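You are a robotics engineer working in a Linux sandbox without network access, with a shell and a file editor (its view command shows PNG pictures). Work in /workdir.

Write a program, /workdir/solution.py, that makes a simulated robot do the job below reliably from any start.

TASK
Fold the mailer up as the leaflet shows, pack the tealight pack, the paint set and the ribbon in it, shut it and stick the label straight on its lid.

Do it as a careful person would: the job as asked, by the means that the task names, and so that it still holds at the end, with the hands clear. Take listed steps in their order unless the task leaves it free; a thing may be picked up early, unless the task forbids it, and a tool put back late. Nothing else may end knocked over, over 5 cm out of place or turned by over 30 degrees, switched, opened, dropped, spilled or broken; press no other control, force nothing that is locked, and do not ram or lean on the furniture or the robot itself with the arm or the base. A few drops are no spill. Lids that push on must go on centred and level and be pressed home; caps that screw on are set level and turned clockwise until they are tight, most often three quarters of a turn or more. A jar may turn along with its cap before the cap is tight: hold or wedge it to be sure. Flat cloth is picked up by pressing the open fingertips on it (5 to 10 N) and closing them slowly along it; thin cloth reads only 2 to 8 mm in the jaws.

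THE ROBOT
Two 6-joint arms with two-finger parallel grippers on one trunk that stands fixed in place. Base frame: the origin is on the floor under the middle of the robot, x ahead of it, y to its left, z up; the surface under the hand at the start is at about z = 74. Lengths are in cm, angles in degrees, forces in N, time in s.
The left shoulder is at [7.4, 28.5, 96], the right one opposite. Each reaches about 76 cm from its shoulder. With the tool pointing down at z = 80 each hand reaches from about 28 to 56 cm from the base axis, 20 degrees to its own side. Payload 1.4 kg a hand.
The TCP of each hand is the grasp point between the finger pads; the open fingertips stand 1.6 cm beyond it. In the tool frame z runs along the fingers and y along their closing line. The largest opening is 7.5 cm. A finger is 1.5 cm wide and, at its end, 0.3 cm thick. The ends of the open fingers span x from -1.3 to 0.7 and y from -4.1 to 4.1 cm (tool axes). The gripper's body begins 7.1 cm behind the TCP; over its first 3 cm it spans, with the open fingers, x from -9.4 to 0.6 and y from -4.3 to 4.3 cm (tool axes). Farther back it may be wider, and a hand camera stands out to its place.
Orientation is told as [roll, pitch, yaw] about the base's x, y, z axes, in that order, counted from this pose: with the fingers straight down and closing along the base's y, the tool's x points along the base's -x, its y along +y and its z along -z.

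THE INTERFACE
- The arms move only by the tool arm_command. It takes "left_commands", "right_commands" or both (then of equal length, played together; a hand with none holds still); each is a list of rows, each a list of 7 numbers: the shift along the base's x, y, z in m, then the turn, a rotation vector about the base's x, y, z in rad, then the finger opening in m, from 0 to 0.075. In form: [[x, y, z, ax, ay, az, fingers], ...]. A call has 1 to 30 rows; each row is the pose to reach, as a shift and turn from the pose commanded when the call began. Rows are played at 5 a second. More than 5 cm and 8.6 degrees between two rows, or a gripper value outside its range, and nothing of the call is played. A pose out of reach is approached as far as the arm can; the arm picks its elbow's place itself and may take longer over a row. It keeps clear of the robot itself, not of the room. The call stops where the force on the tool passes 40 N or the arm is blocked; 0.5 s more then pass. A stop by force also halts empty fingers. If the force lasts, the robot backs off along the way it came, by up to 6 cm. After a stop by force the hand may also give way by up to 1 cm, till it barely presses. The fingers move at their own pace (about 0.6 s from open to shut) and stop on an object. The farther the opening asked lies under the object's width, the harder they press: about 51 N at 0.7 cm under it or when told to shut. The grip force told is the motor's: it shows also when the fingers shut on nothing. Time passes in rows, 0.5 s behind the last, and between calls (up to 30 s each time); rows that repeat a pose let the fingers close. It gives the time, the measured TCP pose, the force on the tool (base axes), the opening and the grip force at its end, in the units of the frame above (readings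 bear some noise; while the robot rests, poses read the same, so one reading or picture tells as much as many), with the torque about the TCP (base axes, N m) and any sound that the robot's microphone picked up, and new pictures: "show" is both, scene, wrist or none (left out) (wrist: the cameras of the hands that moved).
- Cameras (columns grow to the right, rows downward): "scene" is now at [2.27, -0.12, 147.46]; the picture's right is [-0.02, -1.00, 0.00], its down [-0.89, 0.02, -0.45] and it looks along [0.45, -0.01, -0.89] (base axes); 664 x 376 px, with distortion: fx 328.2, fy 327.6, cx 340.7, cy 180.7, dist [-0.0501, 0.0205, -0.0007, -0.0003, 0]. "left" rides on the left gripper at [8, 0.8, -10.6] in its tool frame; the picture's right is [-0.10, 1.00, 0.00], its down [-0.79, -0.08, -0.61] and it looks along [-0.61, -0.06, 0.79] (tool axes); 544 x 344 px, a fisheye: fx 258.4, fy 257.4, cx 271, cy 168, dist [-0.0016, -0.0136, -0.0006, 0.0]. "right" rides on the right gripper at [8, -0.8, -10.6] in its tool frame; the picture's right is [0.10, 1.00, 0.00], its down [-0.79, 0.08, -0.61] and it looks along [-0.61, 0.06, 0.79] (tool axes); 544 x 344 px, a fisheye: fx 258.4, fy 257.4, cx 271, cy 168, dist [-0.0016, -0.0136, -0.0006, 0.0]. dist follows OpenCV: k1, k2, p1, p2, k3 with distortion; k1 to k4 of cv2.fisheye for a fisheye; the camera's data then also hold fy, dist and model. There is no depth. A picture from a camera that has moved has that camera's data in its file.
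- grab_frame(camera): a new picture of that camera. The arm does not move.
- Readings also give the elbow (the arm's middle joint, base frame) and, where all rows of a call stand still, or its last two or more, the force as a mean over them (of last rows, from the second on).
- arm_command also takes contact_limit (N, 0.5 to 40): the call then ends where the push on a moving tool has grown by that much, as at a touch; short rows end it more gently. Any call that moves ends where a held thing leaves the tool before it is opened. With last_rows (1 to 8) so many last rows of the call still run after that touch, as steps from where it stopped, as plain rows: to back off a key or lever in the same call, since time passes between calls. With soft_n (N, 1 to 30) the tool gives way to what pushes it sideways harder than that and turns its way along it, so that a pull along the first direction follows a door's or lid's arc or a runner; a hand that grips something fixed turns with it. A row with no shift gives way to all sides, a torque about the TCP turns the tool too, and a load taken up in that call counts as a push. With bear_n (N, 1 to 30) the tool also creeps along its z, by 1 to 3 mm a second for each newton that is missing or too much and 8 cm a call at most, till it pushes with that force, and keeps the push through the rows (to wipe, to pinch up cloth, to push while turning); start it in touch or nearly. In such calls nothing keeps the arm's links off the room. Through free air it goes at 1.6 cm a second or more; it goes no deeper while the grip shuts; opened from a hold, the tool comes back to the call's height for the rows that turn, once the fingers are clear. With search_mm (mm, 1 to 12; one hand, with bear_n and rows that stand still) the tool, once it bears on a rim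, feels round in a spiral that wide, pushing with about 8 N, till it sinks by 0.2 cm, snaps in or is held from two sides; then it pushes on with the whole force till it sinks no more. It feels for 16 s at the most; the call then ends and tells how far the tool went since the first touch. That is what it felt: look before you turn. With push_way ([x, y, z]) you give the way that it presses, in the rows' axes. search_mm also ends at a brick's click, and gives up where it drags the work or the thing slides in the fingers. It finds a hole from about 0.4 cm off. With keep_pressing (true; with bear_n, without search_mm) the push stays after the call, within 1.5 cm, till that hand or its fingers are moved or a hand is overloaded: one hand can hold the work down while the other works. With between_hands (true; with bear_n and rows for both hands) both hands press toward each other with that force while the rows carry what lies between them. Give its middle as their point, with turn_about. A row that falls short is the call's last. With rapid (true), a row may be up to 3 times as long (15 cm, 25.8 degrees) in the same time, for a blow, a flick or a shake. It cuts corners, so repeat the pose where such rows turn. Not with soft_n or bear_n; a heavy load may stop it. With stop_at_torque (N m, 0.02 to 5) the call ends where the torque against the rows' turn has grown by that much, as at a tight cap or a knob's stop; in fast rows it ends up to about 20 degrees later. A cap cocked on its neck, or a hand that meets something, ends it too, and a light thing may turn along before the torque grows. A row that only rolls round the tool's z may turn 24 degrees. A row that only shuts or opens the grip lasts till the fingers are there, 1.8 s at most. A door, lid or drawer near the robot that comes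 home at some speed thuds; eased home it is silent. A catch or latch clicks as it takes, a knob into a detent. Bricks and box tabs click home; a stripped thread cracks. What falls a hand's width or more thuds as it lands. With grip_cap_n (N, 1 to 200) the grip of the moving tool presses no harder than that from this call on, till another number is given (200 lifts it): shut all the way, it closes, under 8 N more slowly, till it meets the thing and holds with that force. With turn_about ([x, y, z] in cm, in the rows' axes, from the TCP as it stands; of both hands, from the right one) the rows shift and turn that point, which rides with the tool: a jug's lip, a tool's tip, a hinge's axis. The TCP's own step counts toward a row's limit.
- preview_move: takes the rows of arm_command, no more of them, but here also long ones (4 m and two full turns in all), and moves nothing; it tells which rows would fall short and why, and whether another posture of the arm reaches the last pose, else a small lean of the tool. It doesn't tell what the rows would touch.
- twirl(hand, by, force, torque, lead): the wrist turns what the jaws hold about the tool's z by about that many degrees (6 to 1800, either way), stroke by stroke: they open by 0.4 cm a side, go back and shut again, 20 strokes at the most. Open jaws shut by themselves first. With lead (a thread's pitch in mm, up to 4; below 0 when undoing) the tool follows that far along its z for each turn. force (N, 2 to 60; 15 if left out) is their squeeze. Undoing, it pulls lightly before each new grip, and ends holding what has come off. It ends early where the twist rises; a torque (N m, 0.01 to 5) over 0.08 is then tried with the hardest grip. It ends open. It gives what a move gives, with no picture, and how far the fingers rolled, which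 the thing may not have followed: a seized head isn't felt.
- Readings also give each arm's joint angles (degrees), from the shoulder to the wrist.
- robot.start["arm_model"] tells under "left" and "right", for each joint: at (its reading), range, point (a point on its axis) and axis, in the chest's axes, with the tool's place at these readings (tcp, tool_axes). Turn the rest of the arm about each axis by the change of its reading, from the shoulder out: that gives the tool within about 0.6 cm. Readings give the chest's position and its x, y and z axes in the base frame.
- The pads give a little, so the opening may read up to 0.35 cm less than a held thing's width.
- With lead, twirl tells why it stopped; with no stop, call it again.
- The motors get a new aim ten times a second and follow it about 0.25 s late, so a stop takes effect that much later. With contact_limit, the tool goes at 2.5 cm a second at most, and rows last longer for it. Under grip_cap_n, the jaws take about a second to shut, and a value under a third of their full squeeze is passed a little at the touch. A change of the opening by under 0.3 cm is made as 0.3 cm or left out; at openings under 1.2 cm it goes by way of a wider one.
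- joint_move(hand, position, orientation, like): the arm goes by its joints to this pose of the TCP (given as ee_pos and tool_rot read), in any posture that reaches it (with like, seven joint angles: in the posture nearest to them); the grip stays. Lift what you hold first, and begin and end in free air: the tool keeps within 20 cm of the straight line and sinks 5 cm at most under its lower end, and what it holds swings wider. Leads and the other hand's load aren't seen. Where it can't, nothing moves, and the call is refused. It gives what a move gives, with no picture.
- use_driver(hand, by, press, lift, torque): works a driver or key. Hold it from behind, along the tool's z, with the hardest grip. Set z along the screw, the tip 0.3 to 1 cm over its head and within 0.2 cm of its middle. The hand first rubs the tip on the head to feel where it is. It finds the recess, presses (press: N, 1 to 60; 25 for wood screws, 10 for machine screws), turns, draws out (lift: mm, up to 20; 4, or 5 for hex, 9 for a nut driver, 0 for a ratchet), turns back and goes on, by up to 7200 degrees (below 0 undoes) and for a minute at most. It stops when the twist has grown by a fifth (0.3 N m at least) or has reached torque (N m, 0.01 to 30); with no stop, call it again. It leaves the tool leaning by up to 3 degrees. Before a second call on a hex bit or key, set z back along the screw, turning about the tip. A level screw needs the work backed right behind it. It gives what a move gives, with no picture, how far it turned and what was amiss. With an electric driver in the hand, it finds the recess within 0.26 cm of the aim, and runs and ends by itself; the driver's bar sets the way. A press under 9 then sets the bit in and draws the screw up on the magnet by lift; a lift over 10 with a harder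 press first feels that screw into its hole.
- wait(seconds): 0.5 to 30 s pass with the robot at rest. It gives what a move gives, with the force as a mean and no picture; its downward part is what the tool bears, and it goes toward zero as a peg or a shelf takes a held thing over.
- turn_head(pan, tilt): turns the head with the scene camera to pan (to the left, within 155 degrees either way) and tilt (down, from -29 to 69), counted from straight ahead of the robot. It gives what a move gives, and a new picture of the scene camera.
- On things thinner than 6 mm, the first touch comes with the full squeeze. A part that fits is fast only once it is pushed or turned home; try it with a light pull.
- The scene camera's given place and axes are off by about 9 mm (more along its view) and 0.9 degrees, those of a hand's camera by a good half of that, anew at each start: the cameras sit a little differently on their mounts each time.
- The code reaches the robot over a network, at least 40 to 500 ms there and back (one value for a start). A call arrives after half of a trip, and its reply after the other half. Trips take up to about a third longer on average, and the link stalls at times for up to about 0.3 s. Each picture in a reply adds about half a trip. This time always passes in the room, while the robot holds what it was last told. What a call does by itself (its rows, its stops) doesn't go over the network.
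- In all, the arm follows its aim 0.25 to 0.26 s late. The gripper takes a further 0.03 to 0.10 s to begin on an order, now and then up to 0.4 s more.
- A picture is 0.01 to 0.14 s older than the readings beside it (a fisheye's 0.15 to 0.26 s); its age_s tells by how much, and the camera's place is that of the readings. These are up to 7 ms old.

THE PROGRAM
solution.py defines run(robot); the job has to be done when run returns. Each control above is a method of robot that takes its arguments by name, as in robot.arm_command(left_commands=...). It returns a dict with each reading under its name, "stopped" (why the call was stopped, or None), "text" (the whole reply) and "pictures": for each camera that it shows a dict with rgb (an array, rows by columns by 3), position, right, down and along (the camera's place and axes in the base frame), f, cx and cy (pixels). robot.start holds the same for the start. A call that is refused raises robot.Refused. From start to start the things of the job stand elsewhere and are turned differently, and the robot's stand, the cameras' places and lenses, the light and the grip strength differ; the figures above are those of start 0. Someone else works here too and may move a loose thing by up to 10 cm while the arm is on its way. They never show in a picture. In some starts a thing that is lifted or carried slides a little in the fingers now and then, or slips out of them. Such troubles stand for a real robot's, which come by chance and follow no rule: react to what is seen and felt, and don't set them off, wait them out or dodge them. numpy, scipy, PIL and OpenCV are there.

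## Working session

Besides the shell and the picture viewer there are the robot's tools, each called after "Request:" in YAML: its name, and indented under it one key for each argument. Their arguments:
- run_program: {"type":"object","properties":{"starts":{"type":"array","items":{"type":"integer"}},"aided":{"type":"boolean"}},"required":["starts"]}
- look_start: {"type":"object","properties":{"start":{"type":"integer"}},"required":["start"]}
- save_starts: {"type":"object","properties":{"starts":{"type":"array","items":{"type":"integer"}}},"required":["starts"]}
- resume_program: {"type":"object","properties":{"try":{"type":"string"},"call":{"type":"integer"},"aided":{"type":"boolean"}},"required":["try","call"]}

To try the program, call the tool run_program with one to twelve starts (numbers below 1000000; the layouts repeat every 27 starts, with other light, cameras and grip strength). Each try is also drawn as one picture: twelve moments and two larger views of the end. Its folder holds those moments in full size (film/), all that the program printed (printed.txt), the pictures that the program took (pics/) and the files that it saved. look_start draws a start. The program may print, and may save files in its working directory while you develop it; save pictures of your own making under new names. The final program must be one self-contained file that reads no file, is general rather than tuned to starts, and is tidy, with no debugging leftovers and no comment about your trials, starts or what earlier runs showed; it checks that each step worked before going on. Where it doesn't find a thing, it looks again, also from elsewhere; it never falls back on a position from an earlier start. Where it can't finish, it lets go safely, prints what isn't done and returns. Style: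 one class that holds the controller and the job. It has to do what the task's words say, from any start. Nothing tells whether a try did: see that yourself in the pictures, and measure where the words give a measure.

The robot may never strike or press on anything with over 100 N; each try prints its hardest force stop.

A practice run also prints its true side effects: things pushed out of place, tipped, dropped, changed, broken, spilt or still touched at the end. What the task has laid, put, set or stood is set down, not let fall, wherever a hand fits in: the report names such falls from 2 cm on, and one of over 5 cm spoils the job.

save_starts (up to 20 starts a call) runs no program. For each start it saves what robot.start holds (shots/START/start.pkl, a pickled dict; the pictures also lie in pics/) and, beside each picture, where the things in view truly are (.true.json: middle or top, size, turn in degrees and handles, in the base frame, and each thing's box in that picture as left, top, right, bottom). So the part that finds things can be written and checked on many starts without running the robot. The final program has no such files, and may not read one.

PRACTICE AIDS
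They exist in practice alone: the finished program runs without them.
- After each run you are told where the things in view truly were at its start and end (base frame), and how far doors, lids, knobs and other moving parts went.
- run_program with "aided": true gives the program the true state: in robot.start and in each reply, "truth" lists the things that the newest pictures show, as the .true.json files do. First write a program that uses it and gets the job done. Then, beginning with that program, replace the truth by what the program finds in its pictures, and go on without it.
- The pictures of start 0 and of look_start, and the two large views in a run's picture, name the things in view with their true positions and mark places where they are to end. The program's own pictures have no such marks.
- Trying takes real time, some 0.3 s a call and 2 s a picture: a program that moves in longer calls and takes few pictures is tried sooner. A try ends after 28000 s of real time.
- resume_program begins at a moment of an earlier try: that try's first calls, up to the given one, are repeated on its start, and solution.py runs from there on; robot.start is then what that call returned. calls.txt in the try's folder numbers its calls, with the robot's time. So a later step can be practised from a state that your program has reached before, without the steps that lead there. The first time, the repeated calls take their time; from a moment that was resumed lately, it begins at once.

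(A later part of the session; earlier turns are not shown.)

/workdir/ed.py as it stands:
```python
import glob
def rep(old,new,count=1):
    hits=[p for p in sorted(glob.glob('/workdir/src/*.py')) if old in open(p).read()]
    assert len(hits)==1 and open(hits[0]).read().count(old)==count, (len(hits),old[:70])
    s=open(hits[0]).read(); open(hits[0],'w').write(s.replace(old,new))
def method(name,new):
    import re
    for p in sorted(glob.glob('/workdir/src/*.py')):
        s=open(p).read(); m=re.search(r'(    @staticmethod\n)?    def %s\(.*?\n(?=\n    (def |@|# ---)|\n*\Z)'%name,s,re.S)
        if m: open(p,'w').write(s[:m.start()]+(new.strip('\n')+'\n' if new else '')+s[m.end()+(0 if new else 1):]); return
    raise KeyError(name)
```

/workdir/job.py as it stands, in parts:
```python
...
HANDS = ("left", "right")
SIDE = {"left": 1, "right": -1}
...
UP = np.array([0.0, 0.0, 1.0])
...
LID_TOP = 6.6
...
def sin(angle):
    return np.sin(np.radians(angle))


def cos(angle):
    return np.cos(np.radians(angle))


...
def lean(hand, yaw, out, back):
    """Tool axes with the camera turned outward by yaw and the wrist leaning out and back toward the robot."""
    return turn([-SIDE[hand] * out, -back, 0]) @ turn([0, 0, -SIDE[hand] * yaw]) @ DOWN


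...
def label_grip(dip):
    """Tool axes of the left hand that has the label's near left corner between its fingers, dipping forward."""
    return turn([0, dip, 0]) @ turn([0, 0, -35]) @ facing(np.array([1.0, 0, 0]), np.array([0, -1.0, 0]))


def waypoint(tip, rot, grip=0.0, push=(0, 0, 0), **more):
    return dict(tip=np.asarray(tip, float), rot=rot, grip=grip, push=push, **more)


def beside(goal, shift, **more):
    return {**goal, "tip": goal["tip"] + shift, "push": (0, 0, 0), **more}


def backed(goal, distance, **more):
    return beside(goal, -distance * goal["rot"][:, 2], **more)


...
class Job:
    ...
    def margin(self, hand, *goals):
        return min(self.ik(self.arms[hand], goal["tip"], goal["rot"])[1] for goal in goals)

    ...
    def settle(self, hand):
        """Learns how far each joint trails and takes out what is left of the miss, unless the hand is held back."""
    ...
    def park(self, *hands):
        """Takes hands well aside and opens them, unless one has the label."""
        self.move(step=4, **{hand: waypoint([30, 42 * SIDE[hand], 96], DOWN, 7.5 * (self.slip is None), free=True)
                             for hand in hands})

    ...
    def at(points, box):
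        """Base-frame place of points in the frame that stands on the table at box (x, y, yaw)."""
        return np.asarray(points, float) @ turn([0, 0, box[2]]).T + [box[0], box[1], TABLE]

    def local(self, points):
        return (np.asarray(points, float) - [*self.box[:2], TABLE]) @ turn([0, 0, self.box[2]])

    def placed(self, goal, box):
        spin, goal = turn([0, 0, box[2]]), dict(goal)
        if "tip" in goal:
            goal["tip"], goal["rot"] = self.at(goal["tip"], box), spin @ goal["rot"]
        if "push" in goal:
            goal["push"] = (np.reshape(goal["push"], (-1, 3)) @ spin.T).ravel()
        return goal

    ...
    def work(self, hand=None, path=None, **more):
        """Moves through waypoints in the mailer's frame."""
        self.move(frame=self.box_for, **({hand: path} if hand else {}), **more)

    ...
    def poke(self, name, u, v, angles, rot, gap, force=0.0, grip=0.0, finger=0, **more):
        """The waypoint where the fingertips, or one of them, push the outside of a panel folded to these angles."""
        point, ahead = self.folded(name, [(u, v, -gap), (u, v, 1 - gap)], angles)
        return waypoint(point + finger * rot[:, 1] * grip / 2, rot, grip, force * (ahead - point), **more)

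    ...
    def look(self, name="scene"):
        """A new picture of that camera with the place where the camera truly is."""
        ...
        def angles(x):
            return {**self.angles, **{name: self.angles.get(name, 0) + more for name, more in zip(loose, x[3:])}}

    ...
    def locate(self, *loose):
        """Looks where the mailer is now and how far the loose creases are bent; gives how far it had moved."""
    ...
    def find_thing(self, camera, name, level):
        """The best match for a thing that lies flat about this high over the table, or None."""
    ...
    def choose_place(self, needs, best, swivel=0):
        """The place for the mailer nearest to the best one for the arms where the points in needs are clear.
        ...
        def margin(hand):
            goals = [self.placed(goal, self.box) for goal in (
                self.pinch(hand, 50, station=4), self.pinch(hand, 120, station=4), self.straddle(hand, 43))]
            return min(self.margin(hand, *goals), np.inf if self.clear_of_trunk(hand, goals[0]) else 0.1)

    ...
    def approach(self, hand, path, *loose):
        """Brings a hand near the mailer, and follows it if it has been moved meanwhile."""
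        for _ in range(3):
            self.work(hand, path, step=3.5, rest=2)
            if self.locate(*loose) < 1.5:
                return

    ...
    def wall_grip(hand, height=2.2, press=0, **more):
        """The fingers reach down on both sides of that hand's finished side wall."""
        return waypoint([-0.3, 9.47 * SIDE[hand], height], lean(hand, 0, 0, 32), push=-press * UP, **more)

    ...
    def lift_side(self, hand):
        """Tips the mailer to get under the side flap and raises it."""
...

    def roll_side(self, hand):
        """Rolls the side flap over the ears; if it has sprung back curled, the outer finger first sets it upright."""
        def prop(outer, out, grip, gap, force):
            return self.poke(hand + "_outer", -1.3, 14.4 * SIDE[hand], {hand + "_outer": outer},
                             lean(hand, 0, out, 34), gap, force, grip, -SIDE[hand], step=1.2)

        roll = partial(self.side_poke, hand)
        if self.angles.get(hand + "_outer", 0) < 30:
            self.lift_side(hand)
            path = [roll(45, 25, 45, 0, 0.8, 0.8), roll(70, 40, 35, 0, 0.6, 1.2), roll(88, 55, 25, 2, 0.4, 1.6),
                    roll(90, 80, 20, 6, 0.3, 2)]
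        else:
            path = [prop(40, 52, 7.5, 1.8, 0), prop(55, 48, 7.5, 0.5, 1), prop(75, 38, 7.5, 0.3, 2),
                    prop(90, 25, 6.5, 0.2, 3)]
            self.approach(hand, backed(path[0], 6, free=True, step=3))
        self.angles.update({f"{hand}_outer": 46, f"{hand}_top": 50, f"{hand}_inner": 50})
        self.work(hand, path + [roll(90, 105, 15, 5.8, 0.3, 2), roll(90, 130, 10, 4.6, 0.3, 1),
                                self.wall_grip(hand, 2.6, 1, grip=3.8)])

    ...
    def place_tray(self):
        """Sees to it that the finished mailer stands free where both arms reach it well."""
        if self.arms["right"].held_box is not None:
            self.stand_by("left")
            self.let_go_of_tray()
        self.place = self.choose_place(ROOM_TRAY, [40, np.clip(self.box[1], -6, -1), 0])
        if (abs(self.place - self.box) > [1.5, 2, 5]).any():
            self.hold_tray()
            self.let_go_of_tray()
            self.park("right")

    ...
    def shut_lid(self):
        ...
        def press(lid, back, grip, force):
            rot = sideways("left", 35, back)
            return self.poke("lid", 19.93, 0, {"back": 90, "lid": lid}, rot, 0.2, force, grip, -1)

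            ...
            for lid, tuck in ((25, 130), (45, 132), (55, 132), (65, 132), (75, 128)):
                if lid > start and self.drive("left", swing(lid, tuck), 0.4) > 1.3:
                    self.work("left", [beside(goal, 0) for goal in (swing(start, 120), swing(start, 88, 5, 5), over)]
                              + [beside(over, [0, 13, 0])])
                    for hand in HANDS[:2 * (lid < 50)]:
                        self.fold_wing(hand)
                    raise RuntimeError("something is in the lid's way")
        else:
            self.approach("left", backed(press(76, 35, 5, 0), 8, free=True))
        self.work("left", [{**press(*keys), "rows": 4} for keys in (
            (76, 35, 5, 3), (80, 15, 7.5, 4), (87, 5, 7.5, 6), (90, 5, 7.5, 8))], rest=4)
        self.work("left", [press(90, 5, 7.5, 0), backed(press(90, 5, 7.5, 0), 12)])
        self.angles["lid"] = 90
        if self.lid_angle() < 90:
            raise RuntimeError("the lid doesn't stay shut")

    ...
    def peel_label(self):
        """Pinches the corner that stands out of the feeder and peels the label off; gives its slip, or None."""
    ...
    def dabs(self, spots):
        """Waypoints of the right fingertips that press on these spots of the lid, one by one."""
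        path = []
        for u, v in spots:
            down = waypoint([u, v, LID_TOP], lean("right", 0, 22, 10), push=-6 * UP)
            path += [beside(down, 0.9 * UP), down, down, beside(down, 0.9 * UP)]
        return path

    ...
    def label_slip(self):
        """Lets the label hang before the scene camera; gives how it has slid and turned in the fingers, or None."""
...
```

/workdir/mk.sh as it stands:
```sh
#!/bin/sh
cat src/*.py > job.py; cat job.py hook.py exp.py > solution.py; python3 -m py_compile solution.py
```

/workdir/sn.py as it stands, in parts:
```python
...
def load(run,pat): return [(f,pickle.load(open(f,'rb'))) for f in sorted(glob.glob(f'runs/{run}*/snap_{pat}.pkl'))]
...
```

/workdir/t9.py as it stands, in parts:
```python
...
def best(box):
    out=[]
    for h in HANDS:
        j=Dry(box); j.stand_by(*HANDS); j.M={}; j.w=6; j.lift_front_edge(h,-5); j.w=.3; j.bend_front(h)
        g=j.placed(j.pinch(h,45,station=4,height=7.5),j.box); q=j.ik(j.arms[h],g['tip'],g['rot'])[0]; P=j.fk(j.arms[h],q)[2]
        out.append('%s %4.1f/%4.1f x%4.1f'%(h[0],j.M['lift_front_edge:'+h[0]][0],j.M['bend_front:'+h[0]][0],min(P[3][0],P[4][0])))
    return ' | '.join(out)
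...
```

```bash
cd /workdir && cat src/7_label.py; grep '^==\|place\|TROUBLE' runs/118_start78/log.txt | cut -c1-130; grep 'fold_back:' runs/118_start78/log.txt | cut -c1-150 | tail -9; sed -n '/== label/,/TROUBLE/p' runs/118_start78/log.txt | tail -12 | cut -c1-160
```

```text
    # ---------------------------------------------------------------- the label

    def peel_label(self):
        """Pinches the corner that stands out of the feeder and peels the label off; gives its slip, or None."""
        found, corner = self.seek("left", "label", FEEDER), np.array([-2.4, 3.1, 0])

        def go(path, **more):
            self.move(frame=lambda hand: np.r_[found.centre[:2], found.yaw], **more,
                      left=[{**goal, "tip": goal["tip"] + (found.centre[2] - TABLE) * UP} for goal in path])

        def peel(angle, force):
            return waypoint([-1.1 - 1.3 * cos(angle), corner[1], 1.3 * sin(angle)], label_grip(angle), step=0.7,
                            push=force * np.array([-cos(angle), 0, sin(angle)]))

        near = waypoint(corner + [-6, 2, 5], label_grip(30), 2.4)
        for _ in range(3):
            go([{**near, "free": True}], step=3.5, rest=2)
            last, found = found, self.find_thing(self.look("left"), "label", FEEDER)
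            if not found:
                return None
            if np.linalg.norm(found.centre - last.centre) < 1.5:
                break
        frame = [*found.centre[:2], found.yaw]
        pinches = [waypoint(corner, label_grip(dip), 2.4) for dip in range(12, 31, 3)]
        pinch = next((goal for goal in pinches
                      if self.margin("left", self.placed(beside(goal, [-3, 0, FEEDER]), frame)) > 0.5), pinches[-1])
        go([beside(pinch, [-3, 0, 0])], rest=2)
        self.settle("left")
        for back in (0, 0.4, 0.8):
            go([beside(pinch, [-back, 0, 0], step=0.7)], rest=2)
            self.settle("left")
            self.move(left=dict(grip=0), rest=4, grip_cap_n=200)
            if self.width("left") < 0.2:
                break
            self.move(left=dict(grip=2.4), rest=3)
        else:
            go([beside(pinch, [-3, 0, 0]), near])
            return None
        go([peel(30, 1), peel(45, 2)])
        for force in (3, 5, 7, 9):
            go([peel(65, force)], rest=3)
            if self.where("left")[2] > found.centre[2] + 2.1:
                break
        go([waypoint(corner + [1, 0, 8], label_grip(65), step=0.7), waypoint(corner + [-3, -6, 12], label_grip(65))])
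        return self.label_slip()

    def dabs(self, spots):
        """Waypoints of the right fingertips that press on these spots of the lid, one by one."""
        path = []
        for u, v in spots:
            down = waypoint([u, v, LID_TOP], lean("right", 0, 22, 10), push=-6 * UP)
            path += [beside(down, 0.9 * UP), down, down, beside(down, 0.9 * UP)]
        return path

    def stick_label(self):
        """Lays the label down from its far edge on, holds it there to let go of its corner and presses all of it on."""
        def lay(angle, height=0, **more):
            return waypoint([3.3 - 5.4 * cos(angle), 3.1, LID_TOP + 5.4 * sin(angle) + height], label_grip(30), **more)

        slip = self.slip = self.peel_label() if self.slip is None else self.label_slip()
        if slip is None:
            raise RuntimeError("the label isn't in the fingers")
        watch = waypoint([0, -11, LID_TOP + 7], lean("right", 0, 22, 10), free=True)
        self.locate()
        self.approach("left", beside(lay(30, 7), [-2, 6, 0], free=True))
        self.work(left=lay(30, 2, step=1.5), right=watch, rest=3)
        self.settle("left")
        self.arms["left"].held_box = np.r_[self.at([-slip[0], -slip[1], 0], self.box)[:2], self.box[2] - slip[2]]
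        self.slip = None
        self.work("left", [lay(30, 1.5, step=1), *(lay(angle, step=0.5) for angle in (30, 20, 11))], rest=2)
        path = self.dabs([(2.2, -3.2), (2.2, -1.1), (2.2, 1.1), (2.2, 3.2), (0, -3.2), (0, -1.1), (1.2, 0.8)])
        self.work("right", beside(path[0], UP))
        self.settle("right")
        self.work("right", path[:-1] + [dict(push=-10 * UP)], rest=2)
        loose = beside(lay(11), [0.3, 0, 0.5], grip=1.6)
        self.work("left", loose, rest=3)
        self.work("left", [*(beside(loose, [-far, 0.4 * far, 0.1 * far], step=0.7) for far in (1.5, 3, 4.5)),
                           beside(loose, [-4, 4, 8], rot=label_grip(55))])
        self.arms["left"].held_box = None
        self.work("right", path[-1:] + self.dabs([(u, v) for u in (2.2, 0, -2.2) for v in (-3.4, -1.1, 1.1, 3.4)]))
        self.work("right", watch)
        self.park(*HANDS)
        self.locate("lid")
        found = self.find_thing(self.look(), "label", LID_TOP)
        if not found or (abs(self.local(found.centre)[:2]) > [2.2, 4]).any() or abs(found.yaw - self.box[2]) > 10:
            raise RuntimeError("the label isn't straight on the lid")

    def label_slip(self):
        """Lets the label hang before the scene camera; gives how it has slid and turned in the fingers, or None."""
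        self.move(left=waypoint([42, 10, TABLE + 22], label_grip(100), free=True), rest=3)
        self.settle("left")
        camera, rot = self.look(), turn([0, 100, 0])
        centre = self.where("left") + rot @ [2.1, -3.1, 0]
        ways = np.array([[*0.6 * rot[:, 0], 0, 0, 0], [*0.6 * rot[:, 1], 0, 0, 0], [0, 0, 0, *6 * rot[:, 2]]])
        fit = self.fit_thing(camera, "label", self.thing_mask(camera, "label"), centre, rot, ways,
                             np.mgrid[-4:5, -4:5, -6:7].reshape(3, -1).T)
        return np.r_[((fit.centre - centre) @ rot)[:2], turn_of(rot.T @ fit.rot)[2]] if fit.score > 0.6 else None

== back call 165 t=232 cpu=1 [ 41.17  16.28 -10.3 ] F=86 rfe=96
== rbe call 190 t=271 cpu=2 [40.77 16.68 -9.67] lbe=-16 F=90 B=88 L=-16 rbe=-16 rfe=96 rw=17
== straight call 208 t=300 cpu=3 [40.84 16.72 -9.91] lbe=-16 F=87 B=72 L=-3 rbe=87 rfe=96 rw=17
== rside call 216 t=314 cpu=3 [40.79 16.6  -9.45] lbe=-16 F=87 B=86 L=-3 rbe=87 rfe=96 rw=-3
== change call 270 t=372 cpu=4 [41.11 16.69 -9.37] li=5 lbe=-16 F=86 B=88 L=-3 rbe=90 ro=90 rt=91 ri=89 rfe=90 rw=-3
[278] choose_place:810   | d[-0.1,-0.1,-0] L[-15.7,22.9,22.1]F[0,-1,0]g7.5/0 R[-1.6,-59.7,22.0]F[-1,1,0]g7.5/0
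    place [39.  3.  0.]
== lfe call 303 t=414 cpu=5 [38.79  3.03  0.91] lbe=-16 F=87 B=88 L=-3 rbe=90 ro=90 rt=91 ri=89 rfe=90 rw=-3
== lbe call 315 t=431 cpu=6 [38.57  2.94  1.97] lfe=95 lbe=-16 F=88 B=88 L=-3 rbe=90 ro=90 rt=91 ri=89 rfe=90 rw=-3
== lside call 333 t=463 cpu=7 [38.64  2.96  1.61] lfe=95 lbe=166 F=88 B=88 L=-3 rbe=90 ro=90 rt=91 ri=89 rfe=90 rw=-3
== tea call 379 t=515 cpu=8 [39.37  2.83 -1.31] li=88 lt=91 lo=90 lfe=90 lbe=90 F=88 B=88 L=-3 rbe=90 ro=90 rt=91 ri=89 rfe=90 rw=
[381] place_tray:1331   | d[0.0,-0.2,0] L[-4.1,27.9,17.0]F[1,0,-1]g0.0/40
[387] choose_place:810   | d[0.0,-0.1,0] L[-10.8,38.8,21.8]F[-1,-1,0]g7.5/0 R[-8.0,-45.1,21.9]F[0,0,-1]g7.5/0
    place [40.  2.  0.]
[439] choose_place:810   | d[0.1,-0.1,0] L[-10.8,38.8,21.8]F[-1,0,-1]g7.5/0 R[-8.6,-45.2,21.8]F[-1,0,0]g7.5/0
    place [40.  3.  0.]
[445] choose_place:810   | d[-0.0,-0.1,0] L[-10.9,38.8,21.8]F[-1,0,-1]g7.5/0 R[-8.8,-45.2,21.9]F[0,1,0]g7.5/0
    place [40.   2.5  0. ]
[499] choose_place:810   | d[-0.0,-0.1,0] L[-11.0,38.8,21.8]F[0,0,-1]g7.5/0 R[-8.5,-45.4,21.9]F[0,-1,-1]g7.5/0
    place [40.   2.5  0. ]
[505] choose_place:810   | d[-0.1,-0.2,0] L[-11.1,38.7,21.8]F[0,1,0]g7.5/0 R[-8.5,-45.5,21.9]F[0,-1,-1]g7.5/0
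    place [40.   2.5  0. ]
[561] choose_place:810   | d[-0.1,-0.1,0] L[-11.0,38.7,21.8]F[0,0,0]g7.5/0 R[-8.6,-45.2,22.0]F[-2,1,-1]g7.5/0
    place [40.  3.  0.]
== lw call 565 t=717 cpu=16 [39.65  2.96 -1.36] li=88 lt=91 lo=90 lfe=90 lbe=90 F=89 B=89 rbe=90 ro=90 rt=90 ri=89 rfe=90 rw=-3
[567] choose_place:810   | d[-0.1,-0.1,0] L[-11.1,38.7,21.8]F[0,0,-1]g7.5/0 R[-8.5,-45.2,22.0]F[-2,1,-1]g7.5/0
    place [40.   2.5  0. ]
== tuck call 601 t=759 cpu=17 [39.5   3.27 -0.6 ] li=88 lt=91 lo=90 lfe=90 lbe=90 lw=94 F=90 B=90 rbe=90 ro=90 rt=90 ri=89 rfe=90 
[603] choose_place:810   | d[-0.0,-0.1,0] L[-10.5,38.4,21.8]F[-1,0,1]g7.5/0 R[-8.9,-45.4,21.9]F[-1,0,-1]g7.5/0
    place [40.  3.  0.]
== rw call 657 t=830 cpu=18 [39.74  3.25 -2.16] li=88 lt=91 lo=90 lfe=90 lbe=90 lw=94 F=90 B=91 rbe=90 ro=90 rt=90 ri=89 rfe=90 T=
[659] choose_place:810   | d[-0.4,-0.1,2] L[-11.5,38.3,22.2]F[1,-1,0]g7.4/0 R[-7.8,-45.5,22.2]F[0,0,-1]g7.5/0
    place [40.  3.  0.]
== shut call 696 t=877 cpu=20 [39.43  1.4  -1.41] li=88 lt=91 lo=90 lfe=90 lbe=90 lw=94 F=90 B=90 L=5 rbe=90 ro=90 rt=90 ri=89 rfe
== label call 737 t=923 cpu=21 [36.38  2.1   0.11] li=88 lt=91 lo=90 lfe=90 lbe=90 lw=94 F=89 B=91 L=91 rbe=90 ro=90 rt=90 ri=90 r
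TROUBLE ['stick_label:1674', 'work:410', 'move:1820', 'move:262', 'add_rows:274', 'leg:249', 'straight:246'] RuntimeError("the lef
TROUBLE ['stick_label:1657', 'peel_label:1602', 'seek:800'] RuntimeError('the label was not found')
TROUBLE ['stick_label:1657', 'peel_label:1602', 'seek:800'] RuntimeError('the label was not found')
[173] fold_back:1134  F=85 lo=2 lt=13 li=9 | d[1.1,1.8,7] tilt25 L[-6.0,8.1,7.0]F[0,-2,2]g0.2/53 R[17.6,-16.9,8.6]F[0,0,1]g0.0/37
[175] fold_back:1135   | d[1.1,1.8,7] tilt25 R[21.2,-6.0,5.1]F[-3,-1,2]g0.0/36
[177] fold_back:1136  rw=21 F=92 L=6 lt=1 li=1 B=12 | d[0.3,0.8,3] tilt8 L[-6.1,6.7,3.2]F[-1,3,12]g0.2/52 R[21.0,-6.3,4.1]F[-2,-1,0]g0.0/37
[179] fold_back:1138  rw=17 F=90 B=105 | d[-0.0,0.6,1] L[-6.1,6.6,3.2]F[0,2,11]g0.2/53 R[3.8,-6.0,9.3]F[2,-1,0]g0.0/37
[181] fold_back:1139  rbe=-5 F=56 B=139 L=-1 lo=0 | d[-0.2,0.5,1] L[-7.9,6.4,2.8]F[-9,3,18]g0.2/53 R[1.1,-5.0,4.2]F[3,-2,6]g0.0/37
[183] fold_back:1142  rbe=-14 B=143 L=-7 | d[-0.2,0.5,1] R[0.6,-5.0,3.7]F[5,-2,12]g0.0/37
[185] fold_back:1142  rbe=-24 B=147 L=-12 | d[-0.2,0.5,1] R[0.2,-5.1,3.2]F[5,-2,18]g0.0/37
[187] fold_back:1147  rbe=-34 B=150 L=-16 | d[-0.2,0.5,1] R[0.1,-5.1,2.9]F[6,-2,18]g0.0/37
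[189] fold_back:1148  F=90 rbe=-16 lbe=-16 B=88 | d[-0.2,0.4,1] R[10.3,-15.4,12.3]F[0,2,-1]g0.0/37 L[-6.0,6.4,3.3]F[0,3,11]g0.2/53
[770] go:1605   | d[-0.4,-0.3,1] L[2.9,41.1,19.7]F[1,2,0]g0.0/52
[772] label_slip:1687   | d[-0.4,-0.3,1] L[5.7,7.7,22.4]F[-1,0,0]g0.0/53
    slip [-0.21 -0.26  2.39] [(array([-0.37, -3.2 , -1.56]), -89.0, 98)]
    fit 2 moved [ 0.01 -0.06 -0.45] err [ 0.4   0.22 -1.1 ] {} 153 0
[780] stick_label:1662   | d[-0.4,-0.2,1] L[-3.2,9.1,16.6]F[0,1,1]g0.0/52
    fit 2 moved [ 0.14 -0.25 -2.15] err [ 0.53 -0.02 -3.25] {} 125 3
[783] stick_label:1663   | d[-0.5,0.0,3] L[-1.5,3.4,10.8]F[-1,0,1]g0.0/52 R[0.3,-11.0,13.7]F[-1,0,0]g0.0/36
[791] stick_label:1667   | d[-0.5,0.0,3] L[-1.7,3.4,7.7]F[0,0,0]g0.0/53
[793] stick_label:1669   | d[-0.5,0.0,3] R[2.7,-3.2,8.8]F[-2,-1,0]g0.0/36
[801] stick_label:1671   | d[-0.5,0.0,3] R[0.8,0.4,6.5]F[0,-1,12]g0.0/36
[803] stick_label:1673   | d[-0.5,0.0,3] L[-1.5,3.3,8.3]F[-2,1,1]g1.6/0
TROUBLE ['stick_label:1674', 'work:410', 'move:1820', 'move:262', 'add_rows:274', 'leg:249', 'straight:246'] RuntimeError("the left hand can't reach [31.  7. 83
```

```bash
cd /workdir && sed -n 300,492p src/3_sight.py
```

```text
        top, behind = (self.project(camera, points + fit.centre) for points in (grid @ fit.rot.T, grid / 2 + [6, 0, 0]))
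        dark, light = np.percentile(self.sample(green, top), [3, 70])
        if name == "tealight pack":
            return (np.median(self.sample(blue / red, top)) > 0.74 and dark < 0.88 * light
                    or self.sample(self.thing_mask(camera, name) * (red > 1.33 * green), top).mean() > 0.95)
        return (name != "label" or self.in_tray(fit.centre)
                or self.sample((green < 0.65 * light) & (blue > 0.85 * red) & (green > 12), behind).mean() > 0.6)

    def find_thing(self, camera, name, level):
        """The best match for a thing that lies flat about this high over the table, or None."""
        def possible(centre):
            return 18 < centre[0] < 82 and abs(centre[1]) < 68 and self.in_tray(centre) == (level == LID_TOP)

        mask, height = self.thing_mask(camera, name), level + SIZES[name][2] / 2
        plan, x, y = self.plan_view(camera, mask, height)
        _, _, blobs, middles = cv2.connectedComponentsWithStats(np.uint8(plan > 0.3))
        ways = np.diag([1.5, 1.5, 0, 0, 0, 40])[[0, 1, 5]]
        steps, yaws = np.arange(-3, 3.1, 0.5), [0] if name == "ribbon" else np.arange(-90, 90, 18) / 40
        guesses = [np.array([a, b, yaw]) for a in steps for b in steps for yaw in yaws]
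        fits = self.fit_tealight_top(camera, height) if name == "tealight pack" else []
        for area, (column, row) in zip(blobs[1:, 4] / 4, middles[1:]):
            centre = np.array([x[0, 0] + row / 2, y[0, 0] + column / 2, TABLE + height])
            if 2 < area < 90 and possible(centre):
                fits.append(self.fit_thing(camera, name, mask, centre, np.eye(3), ways, guesses))
        found = next((fit for fit in sorted(fits, key=lambda fit: -fit.score) if fit.score > LEAST_MATCH[name]
                      and possible(fit.centre) and self.plausible(camera, name, fit)), None)
        if not found:
            return None
        around = self.project(camera, self.corners(name, 1)[0] @ found.rot.T + found.centre + UP)
        if level == BOARD and self.sample(self.free_mask(camera), around).mean() > 0.7:
            return self.find_thing(camera, name, 0)
        found.yaw = (atan(found.rot[1, 0], found.rot[0, 0]) + 90) % 180 - 90
        return found

    def radial(self, hand, point, **more):
        """The waypoint at this point with the tool leaning toward that hand's shoulder as little as reach allows."""
        away = point - self.arms[hand].points[0]
        goals = [waypoint(point, rpy(0, -back, atan(away[1], away[0])), **more) for back in range(5, 61, 5)]
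        return next((goal for goal in goals if self.margin(hand, goal) > 1), None)

    def seek(self, hand, name, level, neighbours=()):
        """Gets a hand's camera right over a thing: where the scene camera sees it or its neighbours, else all round."""
        self.park(hand)
        scene = self.look()
        spots = [found.centre[:2] for found in (self.find_thing(scene, each, level) for each in (name, *neighbours))
                 if found]
        spots += list(np.array([(45, 26), (62, 28), (60, 48), (42, 50), (34, 36), (52, 38)]) * [1, SIDE[hand]])
        for spot in spots:
            for _ in range(3):
                away = spot - self.arms[hand].points[0, :2]
                goal = self.radial(hand, np.r_[spot - 6 * away / np.linalg.norm(away), TABLE + level + 10], grip=7.5,
                                   free=True)
                if not goal:
                    break
                self.move(step=3.5, rest=2, **{hand: goal})
                found = self.find_thing(self.look(hand), name, level)
                if not found:
                    break
                if np.linalg.norm(found.centre[:2] - spot) < 3:
                    return found
                spot = found.centre[:2]
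        raise RuntimeError(f"the {name} was not found")

    def in_tray(self, point):
        return (abs(self.local(point)[:2]) < [6.5, 10]).all()

    def choose_place(self, needs, best, swivel=0):
        """The place for the mailer nearest to the best one for the arms where the points in needs are clear.

        Before the left shoulder, it has to stand farther out and turned to the right by swivel for each cm.
        """
        self.park(*HANDS)
        self.locate()
        camera = self.look()
        rims = self.project(camera, self.at(self.rims(self.angles, 100 * UP), self.box))
        free, x, y = self.plan_view(camera, self.free_mask(camera) + self.silhouette(rims, camera.rgb.shape), 0)
        free = cv2.morphologyEx(np.uint8(free > 0.5), cv2.MORPH_CLOSE, np.ones((3, 3)))
        room = (cv2.distanceTransform(free, cv2.DIST_L2, 5) - cv2.distanceTransform(1 - free, cv2.DIST_L2, 5)) / 2

        def pose(ahead, left):
            return np.array([ahead + 0.35 * max(left - 6, 0), left, best[2] - swivel * max(left - 6, 0)])

        def cost(spot):
            points = self.at(np.c_[needs, np.zeros(len(needs))], pose(*spot))
            clear = self.sample(room, (points[:, 1::-1] - [y[0, 0], x[0, 0]]) * 2).min()
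            return 8 * max(0, 1.5 - clear) + np.linalg.norm((spot - best[:2]) * [2, 1])

        return pose(*min(np.mgrid[38:43.1:0.5, -12:16.1:0.5].reshape(2, -1).T, key=cost))

    # ---------------------------------------------------------------- calibration

    def camera_from_blank(self, camera):
        """Where the camera is if the flat blank lies at self.box, with the weight of that estimate, or None."""
        rims, shifts = self.at(self.rims({}, 100 * UP), self.box), np.arange(-4.2, 4.3, 0.6)
        fit = self.fit_outline(camera, lambda error: self.project(self.shifted(camera, error), rims),
                               [np.array([x, y, 0, 0, 0, yaw]) for x in shifts for y in shifts for yaw in (-4, 0, 4)],
                               np.full(6, 20))
        if not fit or fit.matched < max(55, 3 * fit.wrong):
            return None
        spread = 2.0 * np.linalg.inv(fit.jac.T @ fit.jac) + np.diag([0.06] * 3 + [0.15] * 3) ** 2
        return self.shifted(camera, fit.x), np.linalg.cholesky(np.linalg.inv(spread)).T

    def find_fingertips(self, cameras):
        """Pixels of the open fingers' tips, which stand dark in every picture of a hand's camera."""
        image = cv2.GaussianBlur(np.median([c.rgb.max(2) for c in cameras], 0).astype(np.float32), (0, 0), 0.6)
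        mounted = SimpleNamespace(**{**vars(cameras[0]), "position": cameras[0].mount[0] + TIP,
                                     "axes": cameras[0].mount[1]})
        found = []
        for left, top in self.project(mounted, TIP_CORNERS).astype(int) - 28:
            window = image[top:top + 70, left:left + 56]
            labels = cv2.connectedComponents((window < np.percentile(window, 12) + 45).astype(np.uint8))[1]
            rows, columns = np.nonzero(labels == np.bincount(labels[-1])[1:].argmax() + 1)
            point = np.array([columns[rows <= rows.min() + 1].mean(), rows.min()])
            line = point + np.arange(-4, 4.01, 0.1)[:, None] * [0, 1]
            profile = self.sample(window, line)
            point = line[np.argmax(profile < (profile[:10].mean() + profile[-10:].mean()) / 2)]
            line = point + [0, 1.5] + np.arange(-5, 5.01, 0.25)[:, None] * [1, 0]
            profile = self.sample(window, line)
            weight = np.clip(min(profile[0], profile[-1]) - profile - 10, 1e-6, None)
            found.append([left + weight @ line[:, 0] / weight.sum(), top + point[1]])
        return mounted, np.array(found)

    def survey_poses(self, hand, count=8):
        """Well-reached poses, as unlike as may be, from which that hand's camera sees the blank."""
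        arm, side, random = self.arms[hand], SIDE[hand], np.random.default_rng(0)
        poses, joints = [], []
        for sample in random.uniform([-30, -35, 0, -9, -10, 6], [30, 10, 100, 10, 14, 15], (3000, 6)):
            roll, pitch, yaw, u, v, height = sample
            tip, rot = self.at([u, side * v, height], self.box), rpy(roll, pitch, -side * yaw)
            sight, eye, wrist = rot @ [-0.35, 0, 0.94], tip + rot @ CAMERA, tip + rot @ [-4.4, 0, -18]
            target = self.local(eye + sight * (TABLE - eye[2]) / sight[2])
            q, margin = self.ik(arm, tip, rot)
            if (len(poses) < 60 and np.linalg.norm(target - [3, 0, 0]) < 14 and min(eye[0], wrist[0]) > 23
                    and eye[2] > TABLE + 14 and margin > 2):
                poses.append(waypoint(tip, rot, 7.5, free=True))
                joints.append(q / [10, 15, 20, 20, 20, 30])
        chosen, joints = [0], np.array(joints)
        while len(chosen) < count:
            chosen.append(np.linalg.norm(joints[:, None] - joints[chosen], axis=2).min(1).argmax())
        return [poses[index] for index in sorted(chosen, key=lambda index: joints[index, 0])]

    def calibrate(self, scene, views):
        """Fits both arms, the cameras' mounts and the blank's place to pictures of the blank."""
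        fixes = {hand: list(filter(None, map(self.camera_from_blank, views[hand]))) for hand in HANDS}
        scene_fix = self.camera_from_blank(scene)
        if scene_fix is None or min(map(len, fixes.values())) < 4:
            return False
        tips = {hand: self.find_fingertips(views[hand]) for hand in HANDS}
        spread = np.r_[0.6, 0.8, 0.8, 2, 2, 2.5, [0.5] * 3, [0.7] * 3, [0.35] * 3, [0.4] * 3, [0.1] * 3]

        def moved(camera, change):
            spin, centre = turn([0, 0, change[2]]), np.r_[self.box[:2], 0]
            return spin @ (camera.position - centre) + centre + [*change[:2], 0], spin @ camera.axes, spin

        def gap(position, axes, camera, change):
            seen, seen_axes, spin = moved(camera, change)
            return np.r_[spin.T @ (position - seen), spin.T @ np.degrees(cv2.Rodrigues(axes @ seen_axes.T)[0].ravel())]

        def misses(x):
            out = [gap(scene.position, scene.axes, scene_fix[0], x[42:]) / ([0.8] * 3 + [0.9] * 3)]
            for hand, error in zip(HANDS, (x[:21], x[21:42])):
                out += [weight @ gap(*self.hand_camera(self.arms[hand], seen, error), seen, x[42:])
                        for seen, weight in fixes[hand]]
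                mounted, pixels = tips[hand]
                out += [(self.project(self.shifted(mounted, error[12:18]), TIP_CORNERS) - pixels).ravel() / 0.5,
                        error / spread]
            return np.concatenate(out)

        fit = least_squares(misses, np.zeros(45), loss="soft_l1", f_scale=2.0, ftol=1e-4)
        self.arms["left"].error, self.arms["right"].error = fit.x[:21], fit.x[21:42]
        position, axes, _ = moved(scene_fix[0], fit.x[42:])
        self.scene_error = np.r_[position - scene.position, turn_of(axes @ scene.axes.T)]
        self.box = self.box + fit.x[42:]
        return True

    def survey(self):
        """Finds the blank and calibrates the robot on it; begins again if the blank moves meanwhile."""
        self.park(*HANDS)
        for pan, tilt in ((0, 60), (0, 60), (0, 55), (15, 60), (-15, 60)):
            self.reply = self.robot.turn_head(pan=pan, tilt=tilt)
            scene, views = self.look(), {hand: [] for hand in HANDS}
            self.box = self.find_blank(scene)
            if self.box is None:
                continue
            for hand in HANDS:
                for goal in self.survey_poses(hand):
                    self.move(step=3.5, rest=2, **{hand: goal})
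                    views[hand].append(self.look(hand))
                self.park(hand)
            first, last = self.fit_mailer(scene, (), 2), self.fit_mailer(self.look(), (), 2)
            if first and last and abs(first.box - last.box).max() < 0.4 and self.calibrate(scene, views):
                return
        raise RuntimeError("the flat mailer was not found")
```

```bash
cd /workdir && grep 'shut_lid' runs/118_start78/log.txt | cut -c1-110 | tail -8; cat > t24.py <<'EOF'
import pickle,numpy as np
from job import *
st=pickle.load(open('runs/118_start78/ck_label.pkl','rb')); j=Job.__new__(Job); j.__dict__.update(st['job'])
def lay(angle, height=0, **more):
    return waypoint([3.3 - 5.4 * cos(angle), 3.1, LID_TOP + 5.4 * sin(angle) + height], label_grip(30), **more)
loose = beside(lay(11), [0.3, 0, 0.5], grip=1.6)
A=[beside(lay(30,7),[-2,6,0]),lay(30,2),lay(11)]+[*(beside(loose, [-far, 0.4 * far, 0.1 * far], step=0.7) for far in (1.5, 3, 4.5)),beside(loose, [-4, 4, 8], rot=label_grip(55))]
B=[beside(loose,[-3,1.2,.4],rot=label_grip(36)),beside(loose,[-4,1.6,.8],rot=label_grip(42)),beside(loose,[-4,4,8],rot=label_grip(55))]
for box in ([36.4,2.1,0],[38,2.1,0],[40,2,0],[36.5,-3,0],[37,-6,0],[39,-6,0],[39,7,0],[41,7,0]):
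    print(box,[round(j.margin('left',j.placed(g,box)),1) for g in A],[round(j.margin('left',j.placed(g,box)),1) for g in B])
EOF
python3 t24.py
```

```text
[719] shut_lid:1583   | d[0.1,-0.1,0] L[-0.5,-0.2,11.6]F[0,-1,5]g3.5/3
[721] shut_lid:1583   | d[0.1,-0.1,0] L[-0.5,-0.1,11.6]F[0,-1,5]g3.5/3
[723] shut_lid:1583  L=41 | d[-0.0,-0.0,0] L[-0.7,-0.0,11.5]F[0,-1,4]g3.5/4
[725] shut_lid:1583  L=53 | d[-0.0,-0.0,0] L[-1.7,-0.1,10.2]F[0,1,4]g3.4/2
[727] shut_lid:1583  T=131 L=64 | d[0.3,-0.0,0] L[-2.0,-0.1,8.8]F[0,0,4]g3.4/3
[729] shut_lid:1583  L=76 | d[0.3,-0.0,0] L[-2.4,-0.1,7.2]F[1,-1,3]g3.5/3
[731] shut_lid:1591  L=91 T=88 | d[-3.3,0.5,2] L[-5.8,0.4,6.3]F[-1,1,11]g7.5/0
[733] shut_lid:1593   | d[-3.3,0.5,2] L[-7.5,7.1,16.0]F[0,0,-1]g7.5/0
[36.4, 2.1, 0] [np.float64(0.8), np.float64(2.8), np.float64(-0.9), np.float64(-1.4), np.float64(-2.7), np.float64(-4.3), np.float64(2.9)] [np.float64(1.2), np.float64(1.3), np.float64(2.9)]
[38, 2.1, 0] [np.float64(1.6), np.float64(3.6), np.float64(0.1), np.float64(-0.3), np.float64(-1.4), np.float64(-2.8), np.float64(3.2)] [np.float64(2.2), np.float64(2.1), np.float64(3.2)]
[40, 2, 0] [np.float64(2.7), np.float64(4.2), np.float64(1.4), np.float64(1.0), np.float64(0.0), np.float64(-1.1), np.float64(3.5)] [np.float64(3.3), np.float64(3.1), np.float64(3.5)]
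[36.5, -3, 0] [np.float64(1.9), np.float64(2.7), np.float64(1.2), np.float64(0.9), np.float64(0.0), np.float64(-0.9), np.float64(0.5)] [np.float64(1.6), np.float64(0.8), np.float64(0.5)]
[37, -6, 0] [np.float64(3.0), np.float64(2.3), np.float64(2.2), np.float64(2.1), np.float64(1.8), np.float64(1.0), np.float64(-0.4)] [np.float64(1.0), np.float64(0.1), np.float64(-0.4)]
[39, -6, 0] [np.float64(3.4), np.float64(2.6), np.float64(2.5), np.float64(2.4), np.float64(2.2), np.float64(1.8), np.float64(0.1)] [np.float64(1.4), np.float64(0.6), np.float64(0.1)]
[39, 7, 0] [np.float64(2.0), np.float64(3.1), np.float64(-0.1), np.float64(-0.5), np.float64(-1.6), np.float64(-3.1), np.float64(5.3)] [np.float64(1.8), np.float64(1.7), np.float64(5.3)]
[41, 7, 0] [np.float64(3.1), np.float64(4.2), np.float64(1.3), np.float64(1.1), np.float64(0.1), np.float64(-1.0), np.float64(6.3)] [np.float64(2.9), np.float64(2.8), np.float64(6.3)]
```

```bash
cd /workdir && cat > /tmp/e.py <<'EOF'
from ed import *
method('roll_side','''    def roll_side(self, hand):
        """Rolls the side flap over the ears; if it has sprung back curled, the outer finger first sets it upright."""
        def prop(outer, out, grip, gap, force):
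            return self.poke(hand + "_outer", -1.3, 14.4 * SIDE[hand], {hand + "_outer": outer},
                             lean(hand, 0, out, 34), gap, force, grip, -SIDE[hand], step=1.2)

        roll = partial(self.side_poke, hand)
        if self.angles.get(hand + "_outer", 0) < 30:
            self.lift_side(hand)
            path = [roll(45, 25, 45, 0, 0.8, 0.8), roll(70, 40, 35, 0, 0.6, 1.2), roll(88, 55, 25, 2, 0.4, 1.6),
                    roll(90, 80, 20, 6, 0.3, 2), roll(90, 105, 15, 5.8, 0.3, 2)]
        else:
            path = [prop(40, 52, 7.5, 1.8, 0), prop(55, 48, 7.5, 0.5, 1), prop(75, 38, 7.5, 0.3, 2),
                    prop(90, 25, 6.5, 0.2, 3), prop(90, 13, 5, 0.2, 3)]
            self.approach(hand, backed(path[0], 6, free=True, step=3))
        self.angles.update({f"{hand}_outer": 46, f"{hand}_top": 50, f"{hand}_inner": 50})
        self.work(hand, path + [roll(90, 130, 10, 4.6, 0.3, 1), self.wall_grip(hand, 2.6, 1, grip=3.8)])
''')
rep('''            (76, 35, 5, 3), (80, 15, 7.5, 4), (87, 5, 7.5, 6), (90, 5, 7.5, 8))], rest=4)''',
'''            (76, 12, 3.7, 3), (80, 5, 7.5, 4), (87, 3, 7.5, 6), (90, 3, 7.5, 8))], rest=4)''')
rep('''backed(press(76, 35, 5, 0), 8, free=True))''','''backed(press(70, 12, 3.7, 0), 8, free=True))''')
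rep('''[press(90, 5, 7.5, 0), backed(press(90, 5, 7.5, 0), 12)]''','''[press(90, 3, 7.5, 0), backed(press(90, 3, 7.5, 0), 12)]''')
rep('''    def choose_place(self, needs, best, swivel=0):''','''    def choose_place(self, needs, best, swivel=0, shoulder=6):''')
rep('''        Before the left shoulder, it has to stand farther out and turned to the right by swivel for each cm.''',
'''        From y = shoulder on to the left, it has to stand farther out and turned to the right by swivel for each cm.''')
rep('''            return np.array([ahead + 0.35 * max(left - 6, 0), left, best[2] - swivel * max(left - 6, 0)])''',
'''            return np.array([ahead, left, best[2]]) + max(left - shoulder, 0) * np.array([0.35, 0, -swivel])''')
rep('''[40, np.clip(self.box[1], -6, -1), 0])''','''[40, np.clip(self.box[1], -6, -1), 0], shoulder=-1)''')
method('stick_label','''    def lay_label(self):
        """Lays the label down from its far edge on, and holds it there with the right hand to let go of its corner."""
        def lay(angle, height=0, **more):
            return waypoint([3.3 - 5.4 * cos(angle), 3.1, LID_TOP + 5.4 * sin(angle) + height], label_grip(dip), **more)

        slip = self.slip = self.peel_label() if self.slip is None else self.label_slip()
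        if slip is None:
            raise RuntimeError("the label isn't in the fingers")
        self.locate()
        for dip in (30, 34, 38):
            if self.margin("left", self.placed(lay(11), self.box)) > 0.3:
                break
        self.approach("left", beside(lay(30, 7), [-2, 6, 0], free=True))
        self.work(left=lay(30, 2, step=1.5), right=self.beside_lid(), rest=3)
        self.settle("left")
        self.arms["left"].held_box = np.r_[self.at([-slip[0], -slip[1], 0], self.box)[:2], self.box[2] - slip[2]]
        self.slip = None
        self.work("left", [lay(30, 1.5, step=1), *(lay(angle, step=0.5) for angle in (30, 20, 11))], rest=2)
        path = self.dabs([(2.2, -3.2), (2.2, -1.1), (2.2, 1.1), (2.2, 3.2), (0, -3.2), (0, -1.1), (1.2, 0.8)])
        self.work("right", beside(path[0], UP))
        self.settle("right")
        self.work("right", path[:-1] + [dict(push=-10 * UP)], rest=2)
        loose = beside(lay(11), [0.3, 0, 0.5], grip=1.6)
        self.work("left", loose, rest=3)
        self.work("left", [*(beside(loose, [-far, 0.4 * far, 0.15 * far], step=0.7, rot=label_grip(dip + more))
                             for far, more in ((1.5, 0), (3, 4), (4.3, 10))),
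                           beside(loose, [-4, 4, 8], rot=label_grip(55))])
        self.arms["left"].held_box = None
        self.work("right", path[-1])
        self.park("left")

    @staticmethod
    def beside_lid():
        return waypoint([0, -11, LID_TOP + 7], lean("right", 0, 22, 10), free=True)

    def label_on_lid(self):
        self.park(*HANDS)
        self.locate()
        return self.find_thing(self.look(), "label", LID_TOP)

    def stick_label(self):
        """Lays the label on the lid, unless it is there, and presses all of it on."""
        if self.slip is not None or not self.label_on_lid():
            self.lay_label()
        self.approach("right", self.beside_lid())
        self.work("right", [*self.dabs([(u, v) for u in (2.2, 0, -2.2) for v in (-3.4, -1.1, 1.1, 3.4)]),
                            self.beside_lid()])
        found = self.label_on_lid()
        if not found or (abs(self.local(found.centre)[:2]) > [2.2, 4]).any() or abs(found.yaw - self.box[2]) > 10:
            raise RuntimeError("the label isn't straight on the lid")
''')
EOF
PYTHONPATH=. python3 /tmp/e.py; cat > exp.py <<'EOF'
RESUME=[('118_start78','shut'),('110_start70','front'),('110_start76','tea'),('110_start67','tea'),('110_start73','tea')]
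EOF
./mk.sh; python3 -c "import solution"; awk 'length>120' job.py
```

```text
(no output)
```

Request:
resume_program:
  try: "118_start78"
  call: 696
  aided: true

```text
start 78: the program ran to its end; ended at 1071 s after 136 calls; force stops 0; side effects: none; picture: runs/119_start78/film.png
truly, at the start (base frame, cm): mailer middle [36.1, 16.5, 74.1], turned -82.0 degrees; tealight pack middle [39.1, -14.9, 75.9], turned -171.0 degrees; mailer inside top [36.5, 16.6, 74.3], turned -82.0 degrees; paint set middle [40.1, -23.8, 75.9], turned -178.0 degrees; ribbon middle [41.1, -32.7, 75.8], turned -174.0 degrees; label middle [44.5, 46.0, 81.5], turned -90.0 degrees; mailer front wall middle [27.4, 15.3, 74.1], turned to 0.0 degrees (shut 90.0, open 0.0); mailer right inner wall middle [38.9, -3.2, 74.1], turned to 0.0 degrees (shut 90.0, open 0.0); mailer left outer wall middle [34.3, 29.4, 74.1], turned to -0.0 degrees (shut 90.0, open 0.0); mailer right wall top middle [38.5, 0.2, 74.1], turned to 0.0 degrees (shut 90.0, open 0.0); mailer left front ear middle [25.8, 27.2, 74.1], turned to -0.0 degrees (shut 90.0, open 0.0); mailer back wall middle [44.8, 17.8, 74.1], turned to -0.0 degrees (shut 90.0, open 0.0); mailer right front ear middle [29.2, 3.4, 74.1], turned to -0.0 degrees (shut 90.0, open 0.0); mailer left wall top middle [33.8, 32.8, 74.1], turned to 0.0 degrees (shut 90.0, open 0.0); mailer left back ear middle [43.0, 29.6, 74.1], turned to 0.0 degrees (shut 90.0, open 0.0); mailer right outer wall middle [38.0, 3.6, 74.1], turned to -0.0 degrees (shut 90.0, open 0.0)
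truly, at the end (base frame, cm): label middle [38.7, 1.3, 80.4], turned -91.0 degrees; label feeder middle [49.5, 46.0, 77.7], turned -90.0 degrees; project board middle [40.1, -23.8, 74.4], turned -174.0 degrees; mailer left wall top middle [38.6, 11.2, 80.4], turned to 91.0 degrees (shut 90.0, open 0.0); yellow t-shirt middle [61.7, -47.9, 77.4], its own corners (two of the hem, then the upper outer ends) [[71.4, -44.7, 74.3], [62.1, -44.4, 74.1], [54.8, -40.7, 74.4], [65.1, -57.4, 74.1]], the middle of its top edge [52.2, -52.0, 75.1], 23% lying open; mailer left outer wall middle [38.6, 11.5, 77.3], turned to 89.6 degrees (shut 90.0, open 0.0); mailer left inner wall middle [38.6, 10.8, 77.3], turned to 88.3 degrees (shut 90.0, open 0.0); mailer left lid wing middle [38.7, 10.2, 77.9], turned to 94.3 degrees (shut 90.0, open 0.0); mailer right wall top middle [38.5, -7.9, 80.5], turned to 89.9 degrees (shut 90.0, open 0.0); mailer right outer wall middle [38.5, -8.2, 77.3], turned to 89.6 degrees (shut 90.0, open 0.0); mailer right inner wall middle [38.5, -7.5, 77.4], turned to 89.5 degrees (shut 90.0, open 0.0); mailer lid middle [38.5, 1.6, 80.2], turned to 91.2 degrees (shut 90.0, open 0.0)
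truly, parts that move: mailer front wall turns from 90 (shut) to 0 (open) degrees: 0 at the start, 0 to 92.4 on the way, 89.2 at the end; mailer right inner wall turns from 90 (shut) to 0 (open) degrees: 0 at the start, 0 to 111.5 on the way, 89.5 at the end; mailer left outer wall turns from 90 (shut) to 0 (open) degrees: -0 at the start, -0 to 90.5 on the way, 89.6 at the end; mailer right wall top turns from 90 (shut) to 0 (open) degrees: 0 at the start, 0 to 97.6 on the way, 89.9 at the end; mailer left front ear turns from 90 (shut) to 0 (open) degrees: -0 at the start, -0.4 to 170.4 on the way, 89.5 at the end; mailer back wall turns from 90 (shut) to 0 (open) degrees: -0 at the start, -0.3 to 150.2 on the way, 91.2 at the end; mailer right front ear turns from 90 (shut) to 0 (open) degrees: -0 at the start, -0 to 95.7 on the way, 89.5 at the end; mailer left wall top turns from 90 (shut) to 0 (open) degrees: 0 at the start, 0 to 99.2 on the way, 91 at the end
```

```bash
cd /workdir && : > exp.py && ./mk.sh && cat sm.sh
```

```text
#!/bin/sh
# sm.sh RUN... : state at the last step and the failure
for r in "$@"; do for d in runs/$r*; do echo "## $d"; grep '^==' $d/log.txt | tail -1 | cut -c1-210; grep -h 'FAILED\|TROUBLE\|stopped' $d/log.txt | sed "s/'\(work\|move\|play\|run\|add_rows\|leg\|<lambda>\|<genexpr>\):[0-9]*',\? \?//g" | cut -c1-260; done; done
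```

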